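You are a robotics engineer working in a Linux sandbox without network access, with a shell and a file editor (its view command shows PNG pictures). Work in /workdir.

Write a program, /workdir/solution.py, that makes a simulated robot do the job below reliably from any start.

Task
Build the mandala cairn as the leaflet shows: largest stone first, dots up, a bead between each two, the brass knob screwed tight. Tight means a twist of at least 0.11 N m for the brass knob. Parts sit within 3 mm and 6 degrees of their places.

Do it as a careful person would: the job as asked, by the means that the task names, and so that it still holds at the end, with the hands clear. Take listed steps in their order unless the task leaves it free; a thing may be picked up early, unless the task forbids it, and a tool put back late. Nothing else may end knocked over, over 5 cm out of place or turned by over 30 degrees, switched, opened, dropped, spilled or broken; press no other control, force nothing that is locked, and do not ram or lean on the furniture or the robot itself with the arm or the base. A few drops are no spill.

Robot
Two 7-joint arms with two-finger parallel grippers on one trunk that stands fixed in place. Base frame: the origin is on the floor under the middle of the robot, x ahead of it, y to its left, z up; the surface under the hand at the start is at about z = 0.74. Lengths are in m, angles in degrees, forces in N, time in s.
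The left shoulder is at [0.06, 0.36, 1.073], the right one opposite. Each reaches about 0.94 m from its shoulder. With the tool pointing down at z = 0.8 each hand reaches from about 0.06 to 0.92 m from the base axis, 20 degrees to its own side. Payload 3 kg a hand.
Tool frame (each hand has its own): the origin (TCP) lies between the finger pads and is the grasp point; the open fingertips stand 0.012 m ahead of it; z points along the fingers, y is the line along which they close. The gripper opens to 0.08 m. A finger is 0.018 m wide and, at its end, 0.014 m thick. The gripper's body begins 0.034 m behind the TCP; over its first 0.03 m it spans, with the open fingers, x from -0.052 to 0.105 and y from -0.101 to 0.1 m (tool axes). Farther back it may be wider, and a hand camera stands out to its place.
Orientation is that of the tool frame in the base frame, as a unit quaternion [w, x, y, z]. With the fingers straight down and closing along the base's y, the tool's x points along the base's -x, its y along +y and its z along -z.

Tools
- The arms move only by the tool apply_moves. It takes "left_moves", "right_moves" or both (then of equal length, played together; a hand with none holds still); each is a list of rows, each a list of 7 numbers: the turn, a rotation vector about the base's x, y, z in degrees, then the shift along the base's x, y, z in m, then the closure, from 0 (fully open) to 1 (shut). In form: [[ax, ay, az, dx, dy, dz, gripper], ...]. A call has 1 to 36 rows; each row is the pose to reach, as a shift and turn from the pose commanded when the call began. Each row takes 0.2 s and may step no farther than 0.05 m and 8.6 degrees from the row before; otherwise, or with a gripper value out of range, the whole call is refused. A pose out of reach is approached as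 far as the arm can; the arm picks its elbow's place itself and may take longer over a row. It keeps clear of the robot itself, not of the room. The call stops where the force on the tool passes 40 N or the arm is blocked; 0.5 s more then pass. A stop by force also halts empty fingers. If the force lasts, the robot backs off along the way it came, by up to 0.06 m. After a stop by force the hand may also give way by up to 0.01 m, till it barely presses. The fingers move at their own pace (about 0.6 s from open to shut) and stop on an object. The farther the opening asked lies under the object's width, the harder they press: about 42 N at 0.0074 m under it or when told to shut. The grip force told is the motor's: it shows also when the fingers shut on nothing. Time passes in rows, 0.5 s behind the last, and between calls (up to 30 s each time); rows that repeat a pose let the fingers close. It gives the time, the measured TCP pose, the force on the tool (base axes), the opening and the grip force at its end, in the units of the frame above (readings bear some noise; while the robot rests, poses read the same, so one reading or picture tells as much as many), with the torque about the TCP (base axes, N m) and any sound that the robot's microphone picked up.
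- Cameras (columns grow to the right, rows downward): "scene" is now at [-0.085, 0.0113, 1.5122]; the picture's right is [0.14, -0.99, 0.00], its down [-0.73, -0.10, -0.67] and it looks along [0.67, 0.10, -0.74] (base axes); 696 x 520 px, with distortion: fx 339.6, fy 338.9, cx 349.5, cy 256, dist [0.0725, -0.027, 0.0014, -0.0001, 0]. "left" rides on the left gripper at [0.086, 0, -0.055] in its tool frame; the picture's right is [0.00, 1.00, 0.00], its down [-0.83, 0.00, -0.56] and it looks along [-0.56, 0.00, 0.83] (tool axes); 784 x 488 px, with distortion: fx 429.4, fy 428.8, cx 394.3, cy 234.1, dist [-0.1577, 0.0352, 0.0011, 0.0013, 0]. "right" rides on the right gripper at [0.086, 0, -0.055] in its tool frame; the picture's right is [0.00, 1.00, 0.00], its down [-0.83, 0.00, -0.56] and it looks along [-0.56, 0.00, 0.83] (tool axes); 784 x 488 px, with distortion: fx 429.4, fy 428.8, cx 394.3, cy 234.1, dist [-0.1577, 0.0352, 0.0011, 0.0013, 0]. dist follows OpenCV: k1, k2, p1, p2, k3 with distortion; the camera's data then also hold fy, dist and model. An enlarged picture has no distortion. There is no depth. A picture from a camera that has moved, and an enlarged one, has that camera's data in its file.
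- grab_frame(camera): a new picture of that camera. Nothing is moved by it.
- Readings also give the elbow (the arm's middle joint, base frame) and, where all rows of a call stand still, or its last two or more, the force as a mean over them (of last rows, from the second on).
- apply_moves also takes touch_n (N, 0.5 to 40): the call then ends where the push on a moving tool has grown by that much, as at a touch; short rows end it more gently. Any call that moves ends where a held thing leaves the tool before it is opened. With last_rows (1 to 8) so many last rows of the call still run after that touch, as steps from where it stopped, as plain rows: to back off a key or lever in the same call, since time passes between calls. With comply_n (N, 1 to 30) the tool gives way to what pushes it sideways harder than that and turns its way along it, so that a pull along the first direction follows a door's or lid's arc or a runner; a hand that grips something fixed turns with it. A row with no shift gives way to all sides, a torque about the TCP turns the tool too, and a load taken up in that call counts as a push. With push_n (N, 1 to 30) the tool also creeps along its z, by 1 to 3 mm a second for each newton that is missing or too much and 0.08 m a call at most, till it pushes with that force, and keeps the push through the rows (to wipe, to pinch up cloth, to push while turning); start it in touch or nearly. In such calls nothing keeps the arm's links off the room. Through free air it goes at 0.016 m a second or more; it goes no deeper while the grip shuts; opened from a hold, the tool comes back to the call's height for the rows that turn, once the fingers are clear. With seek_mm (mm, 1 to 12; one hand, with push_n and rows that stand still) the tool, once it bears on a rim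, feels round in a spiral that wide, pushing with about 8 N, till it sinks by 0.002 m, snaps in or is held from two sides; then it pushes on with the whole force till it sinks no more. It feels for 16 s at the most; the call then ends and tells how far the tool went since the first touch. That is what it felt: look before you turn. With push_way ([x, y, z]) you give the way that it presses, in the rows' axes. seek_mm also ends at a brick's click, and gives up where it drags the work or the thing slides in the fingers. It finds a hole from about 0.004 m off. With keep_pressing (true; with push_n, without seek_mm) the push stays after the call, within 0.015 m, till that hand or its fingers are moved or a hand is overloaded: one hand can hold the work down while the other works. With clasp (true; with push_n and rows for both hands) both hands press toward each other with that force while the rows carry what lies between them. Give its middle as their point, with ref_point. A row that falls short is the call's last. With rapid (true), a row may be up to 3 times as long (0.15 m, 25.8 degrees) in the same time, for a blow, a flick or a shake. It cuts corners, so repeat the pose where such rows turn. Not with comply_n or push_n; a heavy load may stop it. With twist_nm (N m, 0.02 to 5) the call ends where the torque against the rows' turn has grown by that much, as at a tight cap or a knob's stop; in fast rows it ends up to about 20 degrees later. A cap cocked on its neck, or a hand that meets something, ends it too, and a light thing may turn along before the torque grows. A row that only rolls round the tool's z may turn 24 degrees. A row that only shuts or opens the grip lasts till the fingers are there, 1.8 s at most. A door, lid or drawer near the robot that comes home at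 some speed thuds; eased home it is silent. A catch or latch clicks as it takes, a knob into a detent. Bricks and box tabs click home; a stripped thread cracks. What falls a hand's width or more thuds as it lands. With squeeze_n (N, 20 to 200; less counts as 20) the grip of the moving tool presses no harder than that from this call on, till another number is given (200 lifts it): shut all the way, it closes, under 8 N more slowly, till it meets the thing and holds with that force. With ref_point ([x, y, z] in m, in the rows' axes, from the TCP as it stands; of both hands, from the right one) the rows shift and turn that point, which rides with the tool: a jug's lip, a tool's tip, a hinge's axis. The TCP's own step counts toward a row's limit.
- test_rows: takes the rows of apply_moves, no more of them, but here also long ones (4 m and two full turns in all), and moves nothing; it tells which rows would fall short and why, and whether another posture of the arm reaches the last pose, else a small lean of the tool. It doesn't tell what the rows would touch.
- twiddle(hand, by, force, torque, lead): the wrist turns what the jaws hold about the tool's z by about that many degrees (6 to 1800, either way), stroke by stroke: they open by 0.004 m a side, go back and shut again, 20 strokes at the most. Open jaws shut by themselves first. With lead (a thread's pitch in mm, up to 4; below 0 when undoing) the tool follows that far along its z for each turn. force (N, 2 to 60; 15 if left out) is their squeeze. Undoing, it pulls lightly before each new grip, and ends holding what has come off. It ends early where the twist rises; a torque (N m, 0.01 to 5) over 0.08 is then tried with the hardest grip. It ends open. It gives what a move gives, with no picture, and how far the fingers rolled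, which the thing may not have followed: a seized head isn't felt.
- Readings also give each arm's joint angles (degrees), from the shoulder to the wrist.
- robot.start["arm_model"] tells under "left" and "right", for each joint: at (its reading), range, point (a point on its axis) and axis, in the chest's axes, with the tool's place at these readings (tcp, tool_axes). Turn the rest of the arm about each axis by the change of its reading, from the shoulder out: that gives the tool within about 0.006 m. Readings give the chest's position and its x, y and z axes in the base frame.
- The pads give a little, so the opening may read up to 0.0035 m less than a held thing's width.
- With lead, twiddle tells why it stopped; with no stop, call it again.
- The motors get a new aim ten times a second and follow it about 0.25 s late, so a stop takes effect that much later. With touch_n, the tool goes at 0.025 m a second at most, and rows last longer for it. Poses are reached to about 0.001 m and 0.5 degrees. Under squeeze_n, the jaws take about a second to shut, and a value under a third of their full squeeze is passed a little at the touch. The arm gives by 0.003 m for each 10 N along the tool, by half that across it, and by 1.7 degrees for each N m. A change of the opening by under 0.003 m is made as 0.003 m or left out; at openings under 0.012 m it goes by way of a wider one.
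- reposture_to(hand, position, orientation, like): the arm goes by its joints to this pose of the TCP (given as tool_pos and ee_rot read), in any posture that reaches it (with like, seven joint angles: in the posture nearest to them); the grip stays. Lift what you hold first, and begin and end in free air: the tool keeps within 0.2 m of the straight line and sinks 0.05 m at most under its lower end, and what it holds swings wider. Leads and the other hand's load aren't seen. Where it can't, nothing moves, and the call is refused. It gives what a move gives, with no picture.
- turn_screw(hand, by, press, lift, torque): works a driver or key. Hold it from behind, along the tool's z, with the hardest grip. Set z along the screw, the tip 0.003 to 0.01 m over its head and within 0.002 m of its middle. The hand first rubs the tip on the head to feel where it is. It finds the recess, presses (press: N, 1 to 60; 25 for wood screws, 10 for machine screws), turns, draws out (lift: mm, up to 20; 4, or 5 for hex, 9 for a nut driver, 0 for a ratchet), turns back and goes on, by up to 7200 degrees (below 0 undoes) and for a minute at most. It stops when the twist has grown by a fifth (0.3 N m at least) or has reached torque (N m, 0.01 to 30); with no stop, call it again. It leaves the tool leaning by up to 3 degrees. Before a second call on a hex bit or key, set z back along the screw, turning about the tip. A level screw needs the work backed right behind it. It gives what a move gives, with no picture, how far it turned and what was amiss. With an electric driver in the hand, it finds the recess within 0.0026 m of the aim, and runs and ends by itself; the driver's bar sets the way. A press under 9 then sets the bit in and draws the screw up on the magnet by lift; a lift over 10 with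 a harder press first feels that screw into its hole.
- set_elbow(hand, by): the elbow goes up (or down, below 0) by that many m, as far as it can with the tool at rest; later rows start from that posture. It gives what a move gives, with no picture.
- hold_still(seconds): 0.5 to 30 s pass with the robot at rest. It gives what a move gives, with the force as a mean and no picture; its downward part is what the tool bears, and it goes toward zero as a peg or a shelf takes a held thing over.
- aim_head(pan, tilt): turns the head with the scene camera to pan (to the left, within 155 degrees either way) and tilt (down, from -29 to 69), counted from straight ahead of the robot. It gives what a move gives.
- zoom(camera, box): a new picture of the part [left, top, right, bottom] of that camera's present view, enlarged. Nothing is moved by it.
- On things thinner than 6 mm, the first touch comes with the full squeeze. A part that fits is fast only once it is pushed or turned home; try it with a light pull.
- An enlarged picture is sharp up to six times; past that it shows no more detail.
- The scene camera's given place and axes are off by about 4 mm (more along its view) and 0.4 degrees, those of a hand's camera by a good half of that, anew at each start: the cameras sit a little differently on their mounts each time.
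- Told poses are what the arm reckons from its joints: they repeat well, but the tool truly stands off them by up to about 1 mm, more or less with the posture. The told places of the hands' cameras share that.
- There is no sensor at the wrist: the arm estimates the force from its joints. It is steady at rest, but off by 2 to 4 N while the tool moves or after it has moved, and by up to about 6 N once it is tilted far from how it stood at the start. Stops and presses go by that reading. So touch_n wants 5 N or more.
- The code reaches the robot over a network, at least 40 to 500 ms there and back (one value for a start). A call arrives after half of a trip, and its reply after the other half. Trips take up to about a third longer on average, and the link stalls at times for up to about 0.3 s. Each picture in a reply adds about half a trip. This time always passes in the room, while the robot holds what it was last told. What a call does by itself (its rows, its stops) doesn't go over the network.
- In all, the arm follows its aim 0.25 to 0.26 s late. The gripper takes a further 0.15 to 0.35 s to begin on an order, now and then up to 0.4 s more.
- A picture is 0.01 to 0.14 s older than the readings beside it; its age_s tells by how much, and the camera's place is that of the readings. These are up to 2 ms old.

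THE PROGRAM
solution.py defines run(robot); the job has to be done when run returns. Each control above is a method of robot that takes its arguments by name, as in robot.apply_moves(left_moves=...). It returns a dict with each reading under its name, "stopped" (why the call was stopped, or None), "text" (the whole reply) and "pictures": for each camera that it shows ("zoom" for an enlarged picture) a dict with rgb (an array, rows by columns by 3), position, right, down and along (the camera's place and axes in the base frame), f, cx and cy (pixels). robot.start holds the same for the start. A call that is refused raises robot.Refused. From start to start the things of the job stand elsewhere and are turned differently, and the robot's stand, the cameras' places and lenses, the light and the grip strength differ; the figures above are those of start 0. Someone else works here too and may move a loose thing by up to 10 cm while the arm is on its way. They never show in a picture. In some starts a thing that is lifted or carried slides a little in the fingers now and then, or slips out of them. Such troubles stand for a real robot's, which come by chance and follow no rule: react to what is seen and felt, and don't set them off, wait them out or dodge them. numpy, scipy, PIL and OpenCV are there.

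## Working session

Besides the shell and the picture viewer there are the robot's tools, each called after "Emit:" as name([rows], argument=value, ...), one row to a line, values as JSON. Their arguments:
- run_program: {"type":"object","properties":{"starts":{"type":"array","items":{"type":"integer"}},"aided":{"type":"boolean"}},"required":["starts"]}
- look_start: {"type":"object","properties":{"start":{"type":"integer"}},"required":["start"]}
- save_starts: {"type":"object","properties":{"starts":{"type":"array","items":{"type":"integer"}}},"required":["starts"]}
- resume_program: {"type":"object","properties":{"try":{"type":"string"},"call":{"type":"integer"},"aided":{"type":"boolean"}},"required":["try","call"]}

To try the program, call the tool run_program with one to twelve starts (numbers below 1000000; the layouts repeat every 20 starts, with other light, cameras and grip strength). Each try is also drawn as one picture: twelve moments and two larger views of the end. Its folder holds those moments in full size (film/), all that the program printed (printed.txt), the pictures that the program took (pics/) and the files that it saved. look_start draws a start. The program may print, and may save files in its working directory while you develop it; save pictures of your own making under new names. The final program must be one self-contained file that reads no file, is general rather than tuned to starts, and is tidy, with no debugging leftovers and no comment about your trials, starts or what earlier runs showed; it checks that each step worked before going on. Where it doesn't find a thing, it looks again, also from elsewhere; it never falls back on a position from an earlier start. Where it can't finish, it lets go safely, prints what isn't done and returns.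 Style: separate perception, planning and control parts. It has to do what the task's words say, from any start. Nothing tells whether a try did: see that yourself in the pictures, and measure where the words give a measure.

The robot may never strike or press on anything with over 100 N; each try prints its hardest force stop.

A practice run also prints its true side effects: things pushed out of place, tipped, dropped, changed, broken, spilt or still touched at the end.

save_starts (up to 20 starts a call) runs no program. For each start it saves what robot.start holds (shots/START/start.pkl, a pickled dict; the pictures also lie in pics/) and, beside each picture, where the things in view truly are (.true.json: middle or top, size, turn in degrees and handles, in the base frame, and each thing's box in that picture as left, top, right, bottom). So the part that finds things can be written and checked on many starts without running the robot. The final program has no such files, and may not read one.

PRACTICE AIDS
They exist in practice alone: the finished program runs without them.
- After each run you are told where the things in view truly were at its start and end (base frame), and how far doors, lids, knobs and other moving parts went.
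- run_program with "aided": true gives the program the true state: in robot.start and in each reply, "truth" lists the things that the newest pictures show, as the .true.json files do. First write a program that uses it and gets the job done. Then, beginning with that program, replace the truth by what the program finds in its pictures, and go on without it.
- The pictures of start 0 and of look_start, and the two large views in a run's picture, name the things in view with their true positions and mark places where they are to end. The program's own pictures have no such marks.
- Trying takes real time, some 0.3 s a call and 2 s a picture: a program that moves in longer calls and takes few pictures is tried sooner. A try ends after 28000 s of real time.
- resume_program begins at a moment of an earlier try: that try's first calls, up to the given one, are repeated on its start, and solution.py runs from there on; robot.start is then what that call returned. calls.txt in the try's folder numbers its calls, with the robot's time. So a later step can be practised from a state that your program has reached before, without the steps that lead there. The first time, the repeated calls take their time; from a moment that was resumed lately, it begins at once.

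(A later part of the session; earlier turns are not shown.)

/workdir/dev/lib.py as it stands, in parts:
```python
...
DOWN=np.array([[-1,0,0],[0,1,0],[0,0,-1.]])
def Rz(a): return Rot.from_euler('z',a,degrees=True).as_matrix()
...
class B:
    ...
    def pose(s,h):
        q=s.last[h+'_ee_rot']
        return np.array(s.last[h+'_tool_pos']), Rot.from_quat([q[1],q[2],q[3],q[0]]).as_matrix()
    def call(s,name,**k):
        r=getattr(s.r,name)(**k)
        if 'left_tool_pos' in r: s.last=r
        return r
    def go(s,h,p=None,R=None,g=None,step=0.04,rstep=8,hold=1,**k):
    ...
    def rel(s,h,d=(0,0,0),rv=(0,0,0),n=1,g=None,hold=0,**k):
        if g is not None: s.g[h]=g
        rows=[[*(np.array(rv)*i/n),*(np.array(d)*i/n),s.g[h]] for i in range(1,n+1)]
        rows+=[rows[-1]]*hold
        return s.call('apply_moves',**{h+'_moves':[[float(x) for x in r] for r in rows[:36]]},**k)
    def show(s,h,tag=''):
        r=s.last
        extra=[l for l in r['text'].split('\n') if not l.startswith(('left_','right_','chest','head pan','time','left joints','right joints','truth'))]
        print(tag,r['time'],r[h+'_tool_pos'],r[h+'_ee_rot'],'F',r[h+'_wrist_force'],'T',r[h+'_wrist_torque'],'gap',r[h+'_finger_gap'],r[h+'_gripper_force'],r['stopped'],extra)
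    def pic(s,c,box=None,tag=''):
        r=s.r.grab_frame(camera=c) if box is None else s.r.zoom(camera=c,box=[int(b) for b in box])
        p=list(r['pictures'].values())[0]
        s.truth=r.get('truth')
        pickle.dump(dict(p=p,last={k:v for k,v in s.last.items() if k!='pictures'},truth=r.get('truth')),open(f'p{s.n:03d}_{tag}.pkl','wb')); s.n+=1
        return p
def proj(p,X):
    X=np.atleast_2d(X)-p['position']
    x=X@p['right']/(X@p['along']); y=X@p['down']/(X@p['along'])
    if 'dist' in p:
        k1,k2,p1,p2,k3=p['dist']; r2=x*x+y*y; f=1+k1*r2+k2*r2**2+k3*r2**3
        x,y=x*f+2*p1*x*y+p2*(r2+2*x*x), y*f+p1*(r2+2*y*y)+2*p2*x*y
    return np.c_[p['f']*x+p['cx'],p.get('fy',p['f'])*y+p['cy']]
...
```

View /workdir/pics/a.png

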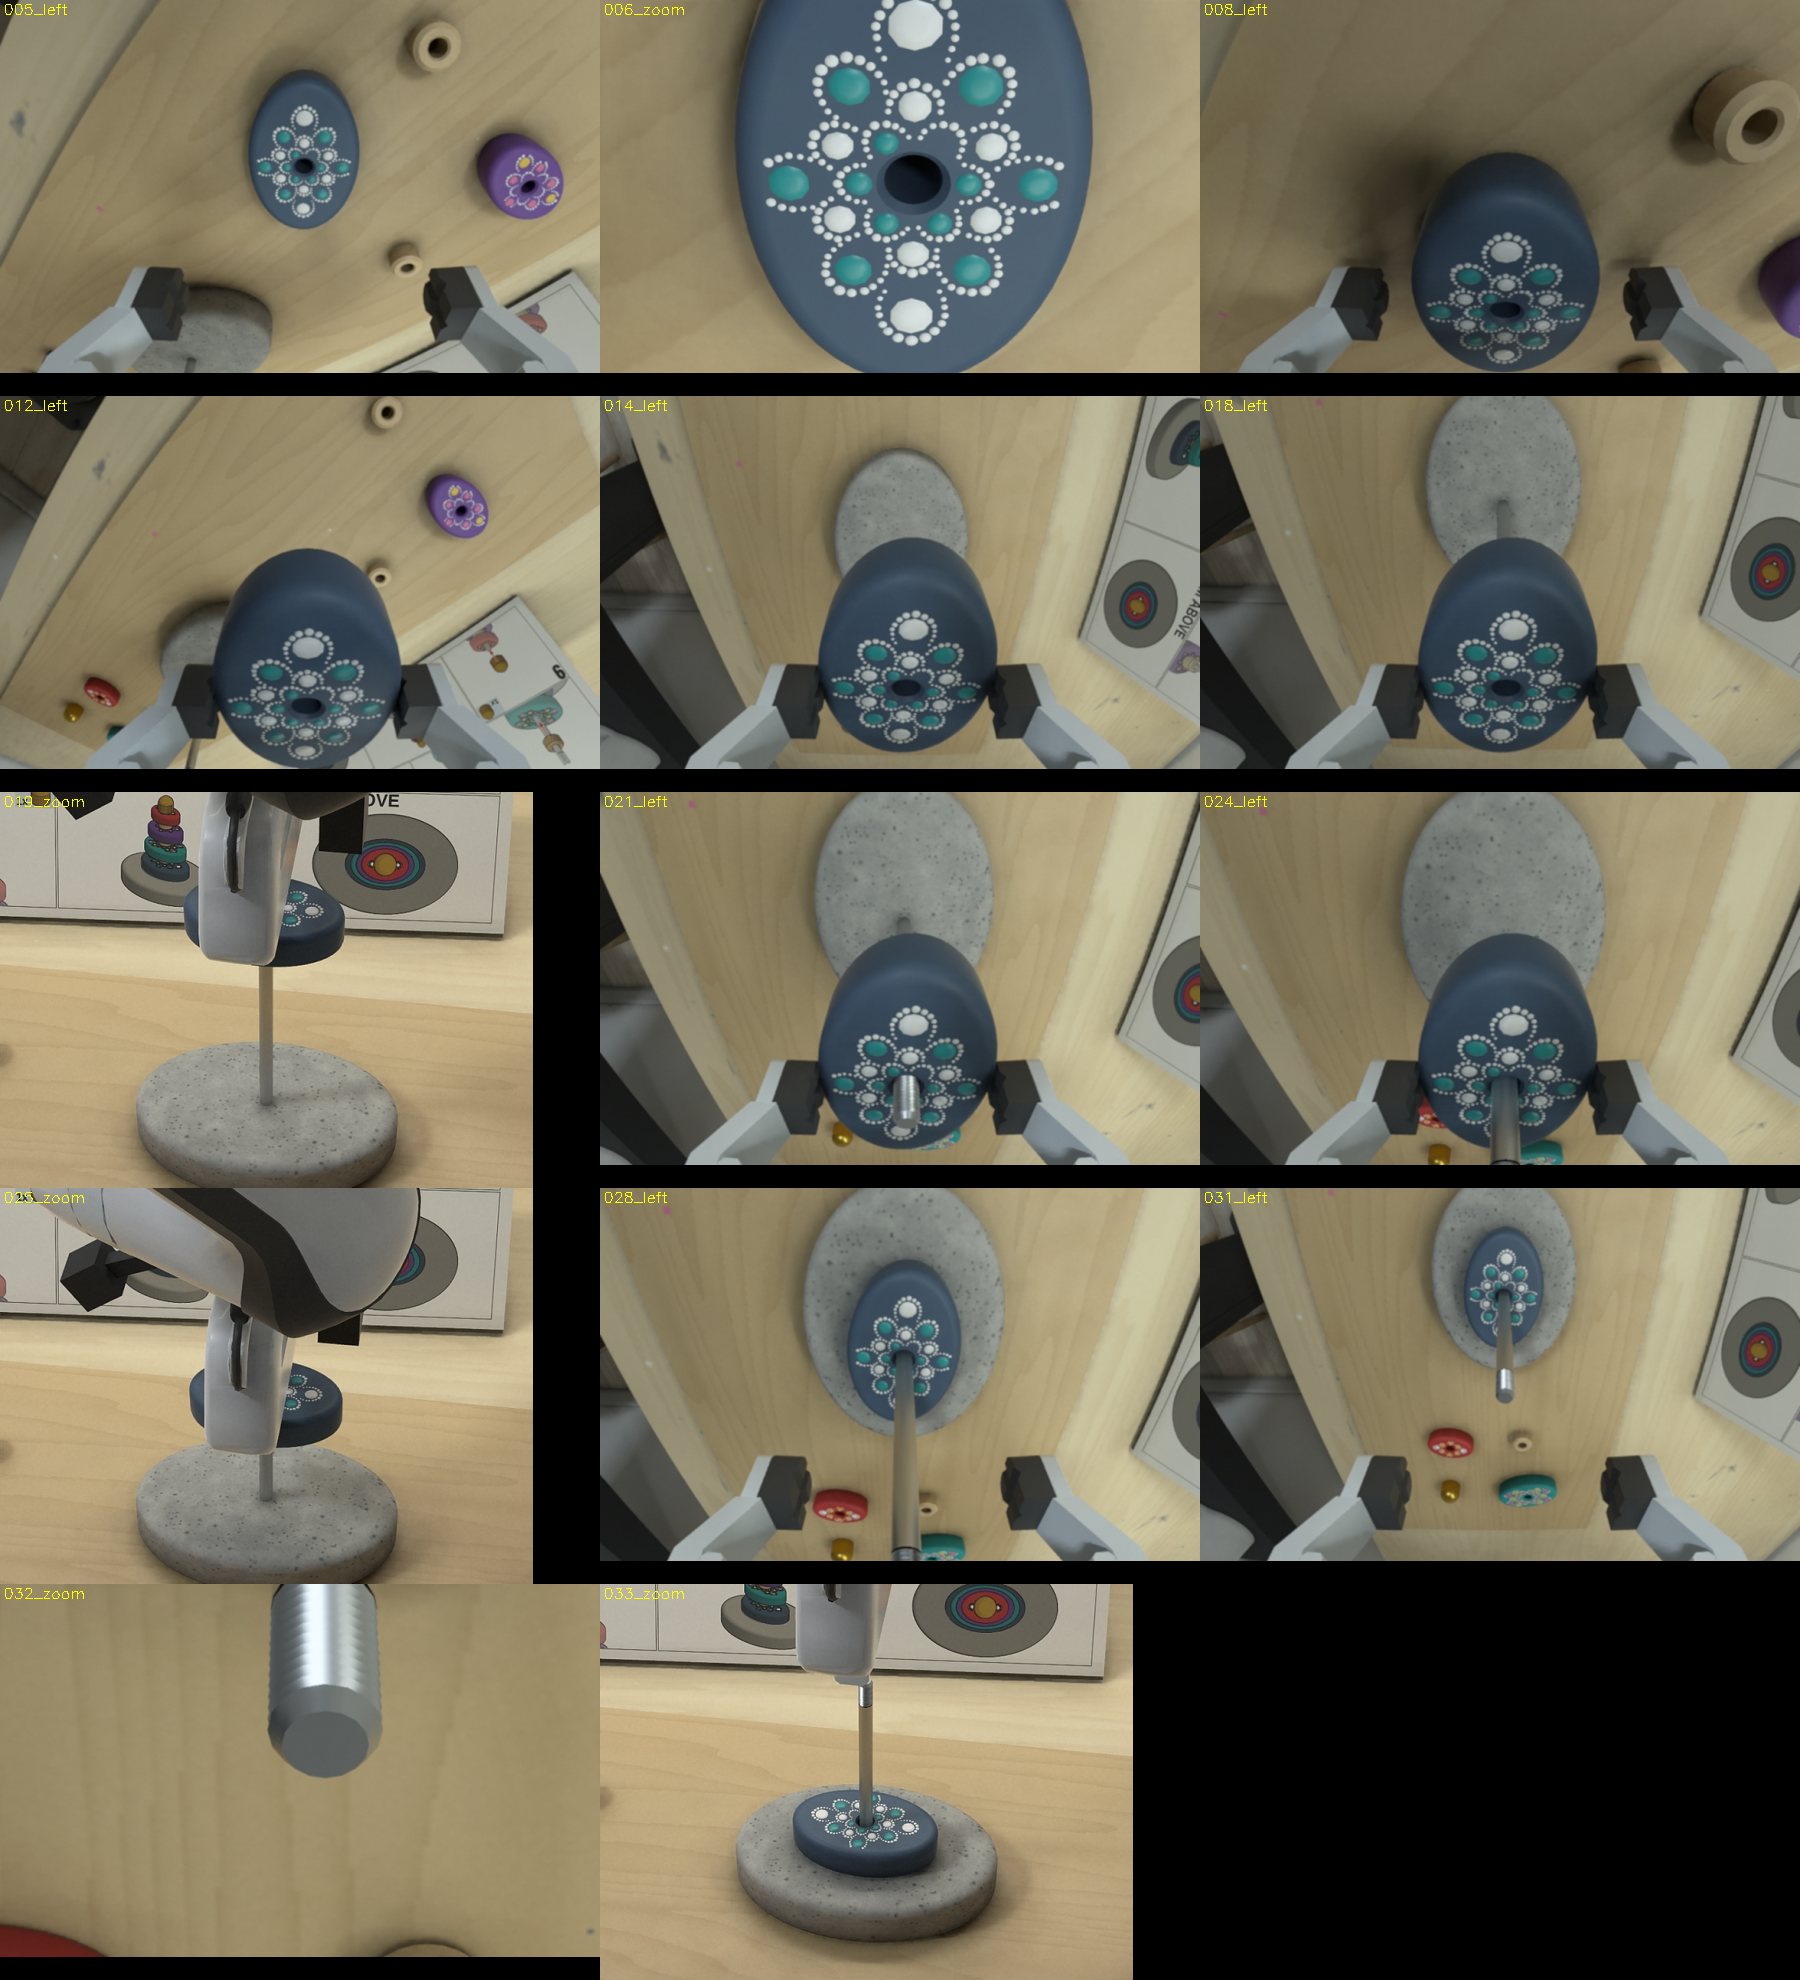

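```bash
cd /workdir; cat >> dev/lib.py <<'E'
def find(T,n): return [t for t in T if n in t['name']]
def setup(b):
    b.cam={}; b.off={}
    for h in ('left','right'):
        p=b.pic(h,tag='init'); b.cam[h]=p
        pos,R=b.pose(h)
        b.off[h]=(R.T@(p['position']-pos),[R.T@p[k] for k in ('right','down','along')])
def zoomat(b,h,X,half,tag):
    pos,R=b.pose(h)
    c=dict(b.cam[h]); c['position']=pos+R@b.off[h][0]
    for k,v in zip(('right','down','along'),b.off[h][1]): c[k]=R@v
    u=proj(c,X)[0]; hv=half*488/784
    u=np.clip(u,[half,hv],[784-half,488-hv])
    return b.pic(h,[u[0]-half,u[1]-hv,u[0]+half,u[1]+hv],tag)
E
sed -i "s/extra=\[l for l in r\['text'\].split('\\\\n') if not l.startswith((/extra=[l[:300] for l in r['text'].split('\\\\n') if not l.startswith(('stopped',/" dev/lib.py
sed -i "s/r\['stopped'\],extra/(r['stopped'] or '')[:90],extra/" dev/lib.py
cat dev/lib.py > solution.py; cat >> solution.py <<'E'
def run(robot):
    b=B(robot); T=robot.start['truth']; setup(b)
    foot=np.array(find(T,'foot')[0]['centre']); tip=np.array([*foot[:2],0.906])
    park={'left':[foot[0]-0.1,foot[1]+0.33,1.0],'right':[foot[0]-0.1,foot[1]-0.33,1.0]}
    beads=find(T,'bead')
    seq=[find(T,'blue')[0],beads[0],find(T,'teal')[0],beads[1],find(T,'purple')[0],beads[2],find(T,'red')[0],find(T,'knob')[0]]
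    seat=0.777; cur=None
    b.go('right',park['right'])
    for i,s in enumerate(seq):
        c=np.array(s['centre']); h='left' if c[1]>foot[1] else 'right'; nm=f"{i}{s['name'].split()[1]}"
        if cur and cur!=h: b.go(cur,park[cur],DOWN)
        cur=h; side=-90 if h=='left' else 90
        yaw=(s['yaw']+90)%180-90 if 'stone' in s['name'] else 0
        R=Rz(yaw)@DOWN; H=s['size'][2]; W=s['size'][1]
        g=1-min(0.08,W+0.024)/0.08
        b.go(h,[c[0],c[1],0.96],R,g=g)
        b.go(h,np.array([c[0],c[1],0.85])-R[:,0]*0.04,R); b.pic(h,tag=nm+'_look')
        b.go(h,[c[0],c[1],0.80],R); b.pic(h,tag=nm+'_above')
        gz=0.016 if 'knob' not in nm else 0.017
        b.go(h,[c[0],c[1],0.749+gz],R,step=0.02); b.pic(h,tag=nm+'_at')
        b.rel(h,g=1,hold=4,squeeze_n=40); b.show(h,nm+' grip'); b.pic(h,tag=nm+'_grip')
        b.go(h,[c[0],c[1],0.96],R)
        R=Rz(side)@DOWN
        b.go(h,np.array([tip[0],tip[1],0.97])-R[:,0]*0.07,R); b.pic(h,tag=nm+'_near')
        z=0.906+gz+0.008
        b.go(h,[tip[0],tip[1],z],R); b.go(h,[tip[0],tip[1],z],R); b.show(h,'over'); b.pic(h,tag=nm+'_over')
        if i in(1,7): zoomat(b,h,b.pose(h)[0]+[0,0,-0.005],110,nm+'_overz')
        if i==7: break
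        zend=max(0.874,seat+gz+0.001)
        b.rel(h,[0,0,zend-z],n=12,touch_n=8); b.show(h,'in'); b.pic(h,tag=nm+'_in')
        b.rel(h,g=g,hold=4); b.show(h,'open')
        b.go(h,[tip[0],tip[1],0.95]); b.pic(h,tag=nm+'_done')
        print([(t['centre'],t['yaw'],t['tilt']) for t in b.truth if abs(t['centre'][1]-foot[1])<0.02 and 'cairn' not in t['name']])
        seat+=H
    b.rel(h,[0,0,-0.03],n=12,touch_n=6); b.show(h,'knob in'); b.pic(h,tag='knob_in'); print(find(b.truth,'knob'))
E
```

```text
(no output)
```

Emit:
run_program(starts=[0], aided=true)

```text
start 0: the program ran to its end; ended at 210 s after 165 calls; force stops 0; side effects: cairn knob is still touched; picture: runs/006_start0/film.png
truly, at the start (base frame, m): drilled blue stone middle [0.544, 0.307, 0.759], turned 136.0 degrees; wooden bead middle [0.653, 0.299, 0.756], turned -90.0 degrees; drilled teal stone middle [0.643, -0.171, 0.758], turned 10.0 degrees; wooden bead middle [0.633, -0.079, 0.756], turned -136.0 degrees; drilled purple stone middle [0.643, 0.389, 0.758], turned 5.0 degrees; wooden bead middle [0.543, 0.389, 0.756], turned -90.0 degrees; drilled red stone middle [0.553, -0.081, 0.757], turned -10.0 degrees; brass knob middle [0.543, -0.171, 0.762], turned -90.0 degrees; cairn foot middle [0.613, 0.109, 0.827], turned -90.0 degrees; cairn work board middle [0.593, 0.109, 0.744], turned -90.0 degrees
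truly, at the end (base frame, m): drilled blue stone middle [0.613, 0.11, 0.787], turned 86.0 degrees; drilled teal stone middle [0.613, 0.109, 0.82], turned 91.0 degrees; wooden bead middle [0.613, 0.11, 0.837], turned -42.0 degrees; drilled purple stone middle [0.644, 0.394, 0.758], turned 1.0 degrees; wooden bead middle [0.614, 0.109, 0.851], turned -179.0 degrees; drilled red stone middle [0.613, 0.109, 0.866], turned 88.0 degrees; brass knob middle [0.613, 0.109, 0.913], turned 0.0 degrees; cairn foot middle [0.613, 0.109, 0.827], turned -90.0 degrees; cairn work board middle [0.593, 0.109, 0.744], turned -90.0 degrees; cairn leaflet middle [0.903, 0.19, 0.873], turned -85.0 degrees
.1  []
in 127.7 [0.6133, 0.1083, 0.9177] [0.001, 0.707, 0.707, -0.001] F [-0.2, -0.5, 1.0] T [-0.01, -0.04, 0.14] gap 0.0 31.1 stopped in row 5 (left hand): the force on the tool changed by as much as was asked; the c []
open 130.4 [0.6133, 0.1082, 0.9177] [0.001, 0.707, 0.707, -0.001] F [-0.1, -0.5, 1.0] T [0.01, -0.02, 0.15] gap 0.0657 0.0  []
[([0.613, 0.11, 0.787], 86.0, 0), ([0.613, 0.109, 0.804], 173.0, 0), ([0.613, 0.109, 0.82], 91.0, 0), ([0.613, 0.11, 0.837], -42.0, 0)]
5bead grip 142.5 [0.5429, 0.3893, 0.7648] [-0.001, 0.0, 1.0, 0.003] F [-0.1, -0.8, 0.4] T [-0.02, -0.09, 0.16] gap 0.0209 41.8  []
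over 151.0 [0.6126, 0.1091, 0.9301] [-0.001, 0.71, 0.705, 0.001] F [0.4, -0.3, 0.7] T [0.01, 0.0, 0.02] gap 0.0209 42.3  []
in 154.4 [0.6124, 0.1083, 0.8788] [-0.001, 0.71, 0.704, 0.001] F [-0.6, 0.1, 0.6] T [-0.08, -0.07, 0.12] gap 0.0209 42.3  []
open 156.6 [0.6124, 0.1083, 0.8785] [-0.001, 0.71, 0.704, 0.001] F [-0.7, -0.3, 0.4] T [-0.09, -0.05, 0.13] gap 0.046 0.1  []
[([0.613, 0.11, 0.787], 86.0, 0), ([0.613, 0.109, 0.804], 173.0, 0), ([0.613, 0.109, 0.82], 91.0, 0), ([0.613, 0.11, 0.837], -42.0, 0), ([0.613, 0.109, 0.851], -179.0, 0)]
6red grip 171.1 [0.5533, -0.0814, 0.7648] [-0.004, 0.085, 0.996, 0.0] F [-2.2, -1.7, -0.7] T [0.22, -0.14, 0.0] gap 0.0338 41.8  []
over 180.0 [0.6133, 0.1088, 0.9303] [0.001, -0.706, 0.708, 0.001] F [-3.7, -0.2, 0.2] T [0.17, -0.27, 0.04] gap 0.0338 40.9  []
in 183.4 [0.6129, 0.1093, 0.8936] [0.001, -0.706, 0.708, 0.001] F [-2.5, 1.8, 0.6] T [0.08, -0.3, 0.04] gap 0.0338 41.3  []
open 185.8 [0.613, 0.1091, 0.8934] [0.001, -0.706, 0.708, 0.001] F [-2.8, -0.6, 1.2] T [0.08, -0.29, 0.03] gap 0.0589 0.1  []
[([0.613, 0.11, 0.787], 86.0, 0), ([0.613, 0.109, 0.804], 173.0, 0), ([0.613, 0.109, 0.82], 91.0, 0), ([0.613, 0.11, 0.837], -42.0, 0), ([0.613, 0.109, 0.851], -179.0, 0), ([0.613, 0.109, 0.866], 88.0, 0)]
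7knob grip 198.2 [0.5428, -0.171, 0.7656] [0.002, -0.002, 1.0, 0.0] F [-1.6, -0.4, 1.0] T [0.05, -0.05, -0.03] gap 0.0243 41.9  []
over 206.7 [0.6136, 0.1095, 0.9303] [0.001, 0.708, -0.706, 0.002] F [-3.0, 0.1, -0.8] T [-0.02, -0.18, 0.05] gap 0.0243 41.9  []
knob in 209.5 [0.6129, 0.1093, 0.9165] [0.001, 0.708, -0.706, 0.002] F [-2.0, -1.2, 2.2] T [0.02, -0.13, -0.02] gap 0.0243 41.9 stopped in row 7 (right hand): the force on the tool changed by as much as was asked; the  []
[{'name': 'brass knob', 'centre': [0.613, 0.109, 0.913], 'size': [0.025, 0.025, 0.026], 'yaw': 0.0, 'tilt': 0, 'foot_top_z': [0.9, 0.926]}]
```

```bash
cd /workdir; grep -E "grip|^in|^over" runs/006_start0/printed.txt | cut -c1-170 | head -16; cat > dev/pm.py <<'E'
import cv2,glob,sys,numpy as np,os,pickle
out=sys.argv[1]; cols=int(sys.argv[2]); W=int(sys.argv[3]); fs=sys.argv[4:]
ims=[]
for f in fs:
    im=pickle.load(open(f,'rb'))['p']['rgb'][:,:,::-1]; H=int(W*0.625)
    s=min(W/im.shape[1],H/im.shape[0]); im=cv2.resize(im,None,fx=s,fy=s,interpolation=cv2.INTER_AREA)
    c=np.zeros((H,W,3),np.uint8); c[:im.shape[0],:im.shape[1]]=im[:H,:W]
    cv2.putText(c,os.path.basename(f)[:-4],(3,14),0,0.5,(0,255,255),1); ims.append(c)
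while len(ims)%cols: ims.append(np.zeros_like(ims[0]))
cv2.imwrite(out,np.vstack([np.hstack(ims[i:i+cols]) for i in range(0,len(ims),cols)]))
E
cd runs/006_start0; python3 ../../dev/pm.py ../../pics/a.png 4 450 *_1bead_{look,at,grip,near,over,overz}.pkl *_4purple_{at,grip,near}.pkl *_7knob_{look,at,grip,near,over,overz}.pkl *6red_done.pkl
```

```text
0blue grip 11.6 [0.5439, 0.307, 0.7647] [-0.003, 0.375, 0.927, 0.0] F [-0.3, -1.3, 0.7] T [0.02, -0.01, 0.02] gap 0.0555 41.9  []
over 19.3 [0.6128, 0.1082, 0.9302] [0.001, 0.708, 0.706, -0.001] F [-0.7, -0.1, -0.4] T [-0.09, -0.14, 0.01] gap 0.0555 41.6  []
in 22.7 [0.6127, 0.1083, 0.8743] [0.001, 0.709, 0.705, -0.001] F [-0.7, -1.4, -1.2] T [0.11, -0.15, 0.21] gap 0.0555 41.2  []
1bead grip 37.1 [0.6528, 0.299, 0.7648] [-0.004, 0.0, 1.0, -0.001] F [-0.1, -1.3, 0.3] T [0.07, -0.13, 0.17] gap 0.0209 41.6  []
over 45.7 [0.6133, 0.1083, 0.9295] [-0.001, 0.706, 0.708, 0.003] F [-0.3, -1.2, -0.4] T [0.05, 0.08, 0.23] gap 0.0209 41.9  []
in 48.5 [0.613, 0.1084, 0.9043] [-0.001, 0.706, 0.708, 0.003] F [0.3, -0.4, 1.0] T [0.02, -0.08, 0.01] gap 0.0209 42.1 stopped in row 7 (left hand): the force on the tool
2teal grip 64.9 [0.6432, -0.1705, 0.7644] [-0.002, -0.087, 0.996, -0.001] F [-2.8, -1.0, 1.7] T [0.21, -0.17, 0.05] gap 0.0483 42.3  []
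over 72.9 [0.6126, 0.1095, 0.93] [0.002, 0.71, -0.705, -0.001] F [-4.4, -1.2, -1.4] T [0.12, -0.4, -0.02] gap 0.0483 41.9  []
in 76.4 [0.6124, 0.1097, 0.8739] [-0.001, 0.71, -0.705, 0.002] F [-1.5, -1.9, 0.4] T [0.14, -0.01, -0.05] gap 0.0483 41.6  []
3bead grip 91.1 [0.6334, -0.0796, 0.7651] [-0.004, -0.002, 1.0, 0.0] F [-3.0, -0.5, 2.7] T [0.16, -0.27, 0.07] gap 0.0205 42.7  []
over 99.6 [0.6137, 0.1087, 0.9304] [0.0, 0.707, -0.707, 0.001] F [-2.3, -1.4, 0.1] T [0.25, -0.21, 0.11] gap 0.0205 42.2  []
in 101.5 [0.6137, 0.1095, 0.9203] [0.0, 0.707, -0.707, 0.001] F [-2.2, 0.2, 0.4] T [0.14, -0.22, -0.01] gap 0.0205 41.7 stopped in row 4 (right hand): the force on the to
4purple grip 117.7 [0.6427, 0.389, 0.7651] [-0.001, -0.041, 0.999, -0.003] F [-0.4, -0.3, 0.6] T [-0.01, 0.01, 0.13] gap 0.041 41.5  []
over 125.6 [0.6125, 0.1081, 0.9304] [0.001, 0.707, 0.707, -0.001] F [-0.4, -1.4, 0.9] T [0.06, 0.05, 0.08] gap 0.0 31.1  []
in 127.7 [0.6133, 0.1083, 0.9177] [0.001, 0.707, 0.707, -0.001] F [-0.2, -0.5, 1.0] T [-0.01, -0.04, 0.14] gap 0.0 31.1 stopped in row 5 (left hand): the force on the too
5bead grip 142.5 [0.5429, 0.3893, 0.7648] [-0.001, 0.0, 1.0, 0.003] F [-0.1, -0.8, 0.4] T [-0.02, -0.09, 0.16] gap 0.0209 41.8  []
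```

View /workdir/pics/a.png

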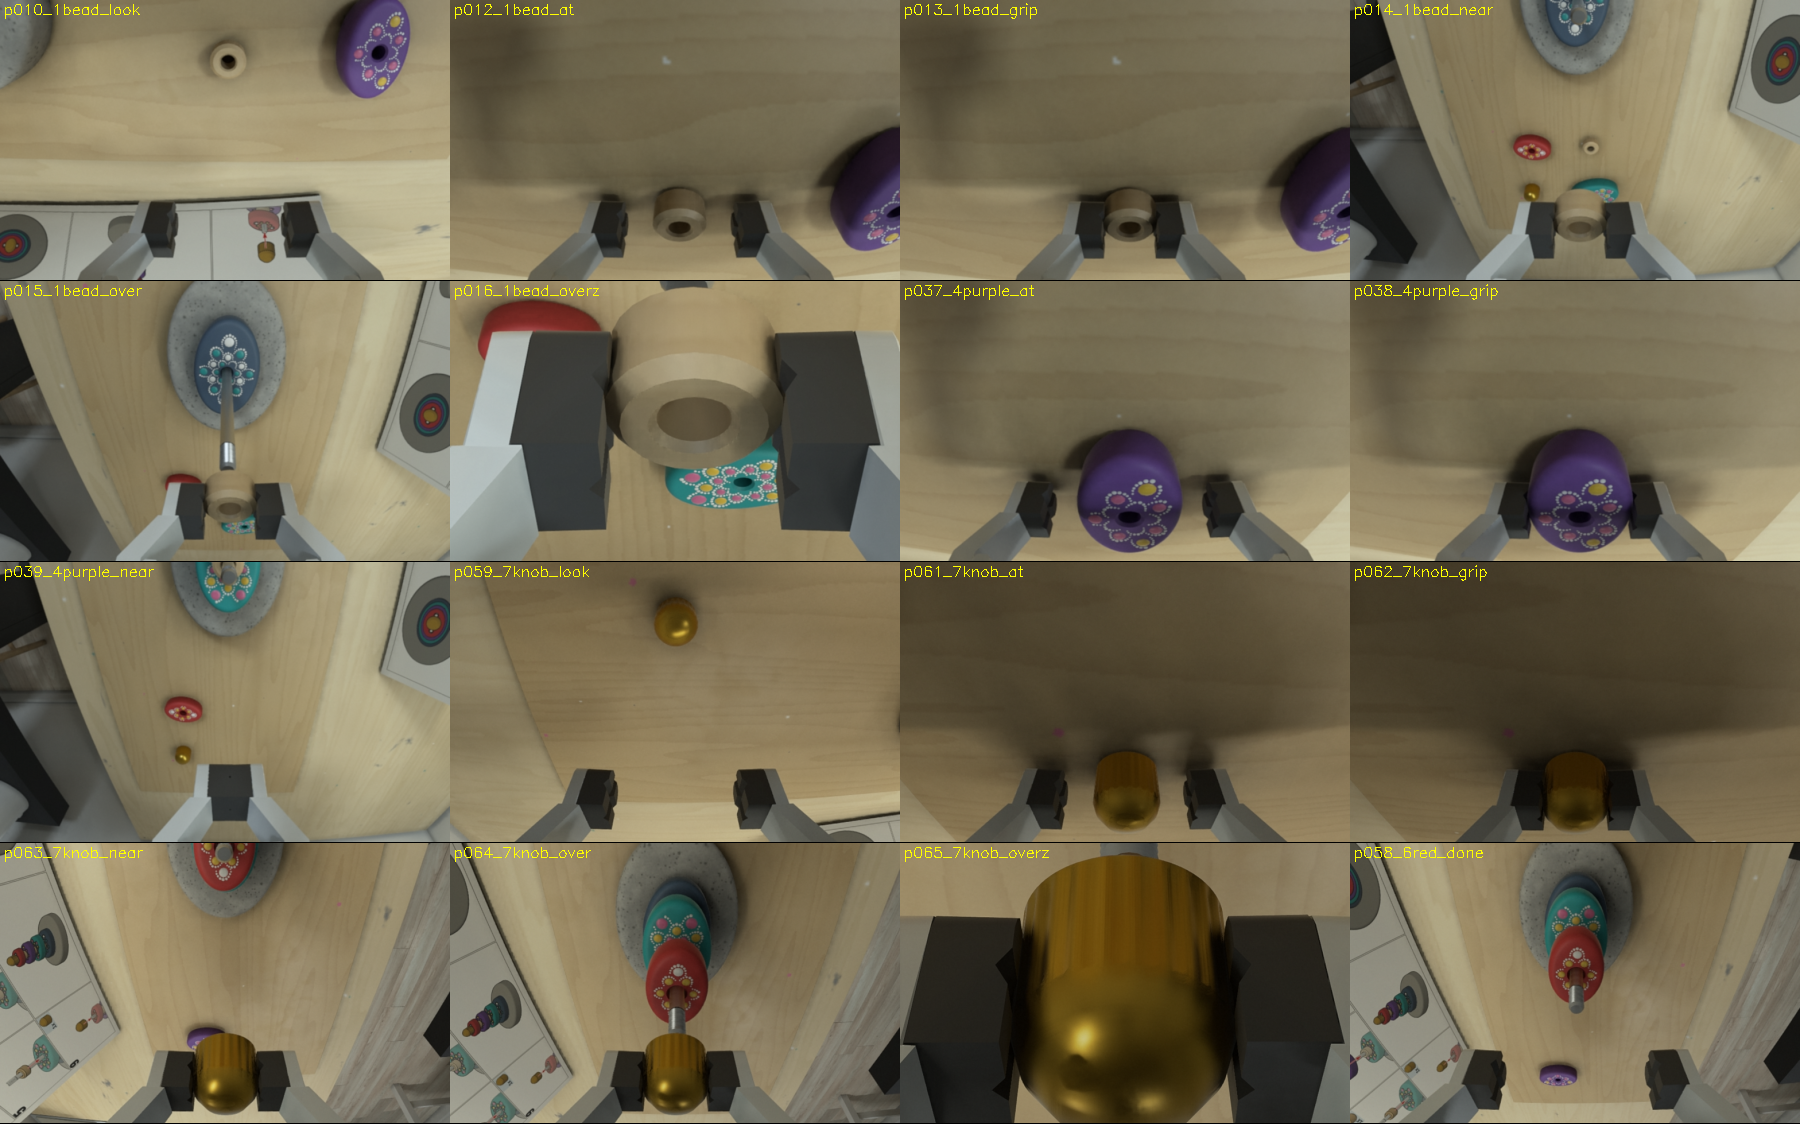

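```bash
cd /workdir; cat dev/lib.py > solution.py; cat >> solution.py <<'E'
def run(robot):
    b=B(robot); T=robot.start['truth']; setup(b)
    foot=np.array(find(T,'foot')[0]['centre']); tip=np.array([*foot[:2],0.906])
    park={'left':[foot[0]-0.1,foot[1]+0.33,1.0],'right':[foot[0]-0.1,foot[1]-0.33,1.0]}
    beads=find(T,'bead')
    seq=[find(T,'blue')[0],beads[0],find(T,'teal')[0],beads[1],find(T,'purple')[0],beads[2],find(T,'red')[0],find(T,'knob')[0]]
    seat=0.777; cur=None
    b.go('right',park['right'])
    for i,s in enumerate(seq):
      for attempt in range(3):
        c=np.array(s['centre']); h='left' if c[1]>foot[1] else 'right'; nm=f"{i}{s['name'].split()[1]}"
        if cur and cur!=h: b.go(cur,park[cur],DOWN)
        cur=h; side=-90 if h=='left' else 90
        H=s['size'][2]; W=s['size'][1]
        g=1-min(0.08,W+0.024)/0.08
        b.go(h,[c[0],c[1],0.96],DOWN,g=g)
        b.go(h,np.array([c[0]+0.02,c[1],0.85])); b.pic(h,tag=nm+'_look')
        s=min(find(b.truth,s['name']),key=lambda t:np.linalg.norm(np.array(t['centre'])-c)); c=np.array(s['centre'])
        yaw=(s['yaw']+90)%180-90 if 'stone' in s['name'] else 0
        R=Rz(yaw)@DOWN
        b.go(h,[c[0],c[1],0.80],R); b.pic(h,tag=nm+'_above')
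        gz=0.016 if 'knob' not in nm else 0.015
        b.go(h,[c[0],c[1],0.749+gz],R,step=0.02)
        b.rel(h,g=1,hold=4,squeeze_n=40); b.show(h,nm+' grip'); zoomat(b,h,b.pose(h)[0]+[0,0,-0.005],200 if 'stone' in s['name'] else 110,nm+'_gripz')
        b.go(h,[c[0],c[1],0.96],R); b.show(h,'lift')
        if b.last[h+'_finger_gap']<0.01 or b.last['stopped']: continue
        R=Rz(side)@DOWN
        b.go(h,np.array([tip[0],tip[1],0.97])-R[:,0]*0.03+R[:,1]*0.05,R); b.show(h,'near')
        if b.last[h+'_finger_gap']<0.01 or b.last['stopped']: continue
        b.pic(h,tag=nm+'_near'); zoomat(b,h,tip,70,nm+'_tipz')
        z=0.906+gz+0.008
        b.go(h,[tip[0],tip[1],z],R); b.go(h,[tip[0],tip[1],z],R); b.show(h,'over')
        zoomat(b,h,b.pose(h)[0]+[0,0,-0.005],200 if 'stone' in s['name'] else 110,nm+'_overz')
        if i==7: break
        zend=max(0.874,seat+gz+0.001)
        b.rel(h,[0,0,zend-z],n=16,touch_n=12,comply_n=3); b.show(h,'in'); b.pic(h,tag=nm+'_in')
        b.rel(h,g=g,hold=4); b.show(h,'open')
        b.go(h,[tip[0],tip[1],0.95]); b.pic(h,tag=nm+'_done')
        print([(t['centre'],t['yaw'],t['tilt']) for t in b.truth if abs(t['centre'][1]-foot[1])<0.02 and 'cairn' not in t['name']])
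        seat+=H
        break
    b.rel(h,[0,0,-0.03],n=20,touch_n=6); b.show(h,'knob in'); b.pic(h,tag='knob_in'); print(find(b.truth,'knob'))
E
```

```text
(no output)
```

Emit:
run_program(starts=[0], aided=true)

```text
start 0: the program ran to its end; ended at 255 s after 190 calls; force stops 0; side effects: cairn knob is still touched; picture: runs/007_start0/film.png
truly, at the start (base frame, m): drilled blue stone middle [0.544, 0.307, 0.759], turned 136.0 degrees; wooden bead middle [0.653, 0.299, 0.756], turned -90.0 degrees; drilled teal stone middle [0.643, -0.171, 0.758], turned 10.0 degrees; wooden bead middle [0.633, -0.079, 0.756], turned -136.0 degrees; drilled purple stone middle [0.643, 0.389, 0.758], turned 5.0 degrees; wooden bead middle [0.543, 0.389, 0.756], turned -90.0 degrees; drilled red stone middle [0.553, -0.081, 0.757], turned -10.0 degrees; brass knob middle [0.543, -0.171, 0.762], turned -90.0 degrees; cairn foot middle [0.613, 0.109, 0.827], turned -90.0 degrees; cairn work board middle [0.593, 0.109, 0.744], turned -90.0 degrees
truly, at the end (base frame, m): drilled blue stone middle [0.613, 0.109, 0.787], turned 91.0 degrees; drilled teal stone middle [0.613, 0.109, 0.82], turned 90.0 degrees; drilled purple stone middle [0.613, 0.109, 0.853], turned -90.0 degrees; wooden bead middle [0.613, 0.109, 0.869], turned -170.0 degrees; drilled red stone middle [0.612, 0.109, 0.884], turned 90.0 degrees; brass knob middle [0.613, 0.109, 0.913], turned -1.0 degrees; cairn foot middle [0.613, 0.109, 0.827], turned -90.0 degrees; cairn work board middle [0.593, 0.109, 0.744], turned -90.0 degrees; cairn leaflet middle [0.903, 0.19, 0.873], turned -85.0 degrees
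0.0209 42.0  []
over 193.8 [0.6135, 0.1089, 0.9299] [0.003, 0.706, 0.708, -0.002] F [-0.3, -1.0, 0.4] T [0.06, -0.06, -0.03] gap 0.0209 41.9  []
in 198.0 [0.6128, 0.1084, 0.879] [-0.002, 0.703, 0.711, -0.003] F [-0.8, -0.2, 0.4] T [0.03, -0.09, 0.25] gap 0.0209 41.9  []
open 200.5 [0.6129, 0.1086, 0.8792] [-0.002, 0.703, 0.711, -0.003] F [-0.7, -0.2, 0.5] T [0.04, -0.08, 0.24] gap 0.046 0.2  []
[([0.614, 0.11, 0.787], 91.0, 0), ([0.613, 0.109, 0.804], 170.0, 0), ([0.613, 0.109, 0.82], 90.0, 0), ([0.613, 0.109, 0.837], -46.0, 0), ([0.613, 0.11, 0.853], -90.0, 0), ([0.613, 0.11, 0.869], -170.0, 0)]
6red grip 214.3 [0.553, -0.0811, 0.7654] [-0.001, 0.085, 0.996, -0.001] F [-1.6, -0.1, 1.9] T [-0.02, -0.07, -0.06] gap 0.0338 42.4  []
lift 216.6 [0.5533, -0.0811, 0.9602] [-0.003, 0.089, 0.996, -0.001] F [-0.8, -1.1, 1.4] T [0.1, 0.02, -0.02] gap 0.0338 42.4  []
near 220.0 [0.5628, 0.1395, 0.9692] [-0.001, -0.706, 0.708, 0.004] F [-3.1, -1.6, 0.4] T [0.22, -0.35, 0.12] gap 0.0338 41.6  []
over 223.1 [0.613, 0.1094, 0.9297] [0.001, -0.707, 0.708, 0.0] F [-1.6, -1.5, -0.5] T [0.3, -0.23, 0.04] gap 0.0338 41.9  []
in 227.4 [0.6128, 0.1098, 0.8938] [-0.014, -0.706, 0.708, -0.006] F [-1.4, -0.2, -0.9] T [0.04, -0.19, 0.19] gap 0.0338 41.7  []
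open 229.9 [0.6129, 0.1097, 0.8936] [-0.014, -0.706, 0.708, -0.006] F [-1.9, -1.1, -0.7] T [0.06, -0.21, 0.19] gap 0.0589 0.0  []
[([0.614, 0.11, 0.787], 91.0, 0), ([0.613, 0.109, 0.804], 170.0, 0), ([0.613, 0.109, 0.82], 90.0, 0), ([0.613, 0.109, 0.837], -46.0, 0), ([0.613, 0.11, 0.853], -90.0, 0), ([0.613, 0.11, 0.869], -171.0, 0), ([0.613, 0.109, 0.884], 90.0, 0)]
7knob grip 241.9 [0.5435, -0.1714, 0.764] [0.0, -0.003, 1.0, 0.0] F [-2.4, -1.5, 0.9] T [0.17, -0.19, 0.03] gap 0.0243 42.2  []
lift 244.1 [0.5426, -0.1715, 0.9602] [-0.001, 0.001, 1.0, 0.0] F [-2.5, -3.2, 0.9] T [0.37, -0.23, -0.11] gap 0.0243 42.5  []
near 247.4 [0.5633, 0.1396, 0.9695] [0.002, -0.707, 0.707, -0.001] F [-2.4, -2.1, -0.3] T [0.16, -0.31, 0.13] gap 0.0243 41.9  []
over 250.5 [0.6129, 0.1089, 0.9291] [-0.001, -0.706, 0.708, 0.002] F [-2.1, -0.5, -0.5] T [0.1, -0.24, -0.07] gap 0.0243 42.2  []
knob in 254.2 [0.6128, 0.1098, 0.9154] [-0.001, -0.707, 0.707, 0.002] F [-1.6, -0.2, 1.4] T [0.13, -0.25, -0.03] gap 0.0243 42.4 stopped in row 13 (right hand): the force on the tool changed by as much as was asked; the []
[{'name': 'brass knob', 'centre': [0.613, 0.109, 0.913], 'size': [0.025, 0.025, 0.026], 'yaw': -1.0, 'tilt': 0, 'foot_top_z': [0.9, 0.926]}]
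```

```bash
cd /workdir; grep -E "grip|^in|^lift" runs/007_start0/printed.txt | cut -c1-200 | head -26; tail -3 runs/007_start0/calls.txt
```

```text
0blue grip 11.6 [0.5437, 0.3073, 0.7647] [0.0, 0.375, 0.927, 0.002] F [0.4, -1.1, 0.6] T [-0.08, -0.11, -0.06] gap 0.0555 41.9  []
lift 14.1 [0.5439, 0.3071, 0.9596] [-0.001, 0.374, 0.928, 0.0] F [0.4, -0.6, 0.2] T [-0.02, -0.1, 0.13] gap 0.0247 0.1 stopped in row 6 (left hand): the held thing left the tool; the commanded pose is
0blue grip 24.2 [0.5458, 0.3067, 0.7649] [0.001, 0.389, 0.921, 0.0] F [0.0, -1.0, -0.4] T [0.12, -0.15, 0.24] gap 0.0555 41.9  []
lift 26.2 [0.5458, 0.3065, 0.8948] [0.0, 0.39, 0.921, 0.001] F [-0.5, -0.6, -0.4] T [0.07, -0.08, 0.04] gap 0.0 32.3 stopped in row 4 (left hand): the held thing left the tool; the commanded pose is n
0blue grip 36.0 [0.5481, 0.3054, 0.7647] [0.002, 0.407, 0.914, 0.0] F [0.2, -1.3, -0.1] T [0.24, 0.06, 0.15] gap 0.0555 42.0  []
lift 38.2 [0.5481, 0.3046, 0.9601] [0.002, 0.406, 0.914, 0.0] F [-0.3, -1.0, -0.6] T [0.16, -0.14, 0.13] gap 0.0555 42.3  []
in 48.1 [0.6131, 0.1089, 0.8736] [-0.001, 0.705, 0.71, -0.002] F [-0.4, -0.8, -0.5] T [-0.05, 0.05, 0.16] gap 0.0555 42.3  []
1bead grip 62.2 [0.6531, 0.2991, 0.7653] [-0.002, -0.003, 1.0, -0.001] F [-0.7, 0.1, 0.9] T [-0.02, -0.15, 0.32] gap 0.0209 41.9  []
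lift 64.4 [0.6528, 0.2991, 0.9601] [0.001, 0.0, 1.0, 0.002] F [0.1, -0.9, 0.2] T [0.06, 0.02, -0.01] gap 0.0209 41.7  []
in 75.1 [0.6131, 0.1087, 0.8746] [-0.004, 0.707, 0.707, 0.006] F [-0.6, -2.3, 1.2] T [0.28, -0.02, 0.13] gap 0.0209 42.5  []
2teal grip 91.4 [0.6429, -0.171, 0.7653] [-0.001, -0.087, 0.996, -0.001] F [-3.1, -0.8, 1.6] T [0.11, -0.28, 0.1] gap 0.0483 42.2  []
lift 93.7 [0.6437, -0.171, 0.9603] [0.0, -0.087, 0.996, 0.0] F [-3.5, 1.0, -1.3] T [-0.02, -0.41, 0.02] gap 0.0483 42.1  []
in 104.0 [0.613, 0.1087, 0.874] [-0.001, 0.708, -0.706, -0.002] F [-2.4, 0.1, -0.1] T [-0.03, -0.22, 0.07] gap 0.0483 42.1  []
3bead grip 118.3 [0.6328, -0.0791, 0.7652] [0.002, 0.004, 1.0, -0.003] F [-1.2, -0.8, 1.7] T [0.09, -0.12, 0.02] gap 0.0205 42.1  []
lift 120.6 [0.6328, -0.0793, 0.961] [-0.002, -0.002, 1.0, -0.002] F [-1.4, -1.6, 0.0] T [0.15, -0.18, -0.06] gap 0.0205 42.2  []
in 131.1 [0.6129, 0.1089, 0.8739] [-0.006, 0.708, -0.706, -0.007] F [-2.3, 0.1, 0.3] T [-0.01, -0.22, 0.1] gap 0.0205 41.9  []
4purple grip 147.4 [0.6425, 0.389, 0.7649] [0.003, -0.048, 0.999, 0.0] F [0.2, -2.1, 0.3] T [0.17, -0.18, 0.16] gap 0.041 41.9  []
lift 149.5 [0.6435, 0.3894, 0.9599] [0.001, -0.044, 0.999, -0.001] F [0.4, -1.2, -1.0] T [0.14, 0.06, 0.07] gap 0.0 22.4 stopped in row 6 (left hand): the held thing left the tool; the commanded pose 
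4purple grip 157.8 [0.6448, 0.3887, 0.7655] [-0.001, 0.058, 0.998, -0.003] F [-0.3, -0.7, 0.2] T [-0.01, -0.03, 0.24] gap 0.041 42.2  []
lift 160.0 [0.6449, 0.3891, 0.9607] [0.004, 0.064, 0.998, 0.002] F [0.8, -1.0, -0.7] T [0.12, -0.03, 0.18] gap 0.041 41.7  []
in 170.8 [0.6129, 0.109, 0.8743] [-0.003, 0.706, 0.708, 0.009] F [0.0, -0.8, 0.1] T [0.1, 0.06, 0.02] gap 0.041 42.4  []
5bead grip 185.2 [0.5429, 0.3891, 0.7653] [0.0, 0.001, 1.0, -0.001] F [-0.6, -0.5, 0.6] T [-0.24, -0.18, 0.23] gap 0.0209 42.3  []
lift 187.5 [0.5439, 0.3887, 0.9603] [0.0, 0.001, 1.0, -0.001] F [-0.3, -0.4, 0.0] T [-0.1, -0.09, 0.0] gap 0.0209 42.4  []
in 198.0 [0.6128, 0.1084, 0.879] [-0.002, 0.703, 0.711, -0.003] F [-0.8, -0.2, 0.4] T [0.03, -0.09, 0.25] gap 0.0209 41.9  []
6red grip 214.3 [0.553, -0.0811, 0.7654] [-0.001, 0.085, 0.996, -0.001] F [-1.6, -0.1, 1.9] T [-0.02, -0.07, -0.06] gap 0.0338 42.4  []
lift 216.6 [0.5533, -0.0811, 0.9602] [-0.003, 0.089, 0.996, -0.001] F [-0.8, -1.1, 1.4] T [0.1, 0.02, -0.02] gap 0.0338 42.4  []
188 250.7 s zoom
189 254.2 s apply_moves
190 254.4 s grab_frame
```

```bash
cd /workdir; cat dev/lib.py > solution.py; cat >> solution.py <<'E'
def run(robot):
    b=B(robot); h='right'; b.last=robot.hold_still(seconds=0.5); b.g[h]=1.
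    def tr(tag):
        b.pic(h,tag=tag); print([(t['name'][:12],t['centre'],t['yaw'],t['tilt']) for t in b.truth if abs(t['centre'][1]-0.109)<0.02 and 'board' not in t['name']])
    b.show(h,'start')
    b.rel(h,hold=5,push_n=6); b.show(h,'push'); tr('push')
    for k in range(4):
        r=b.call('twiddle',hand=h,by=[360,720,1800,1800][k],force=15,torque=0.16,lead=1.25); b.show(h,'tw'); tr('tw')
        print([l for l in r['text'].split('\n') if 'joint' in l and 'right' in l])
E
```

```text
(no output)
```

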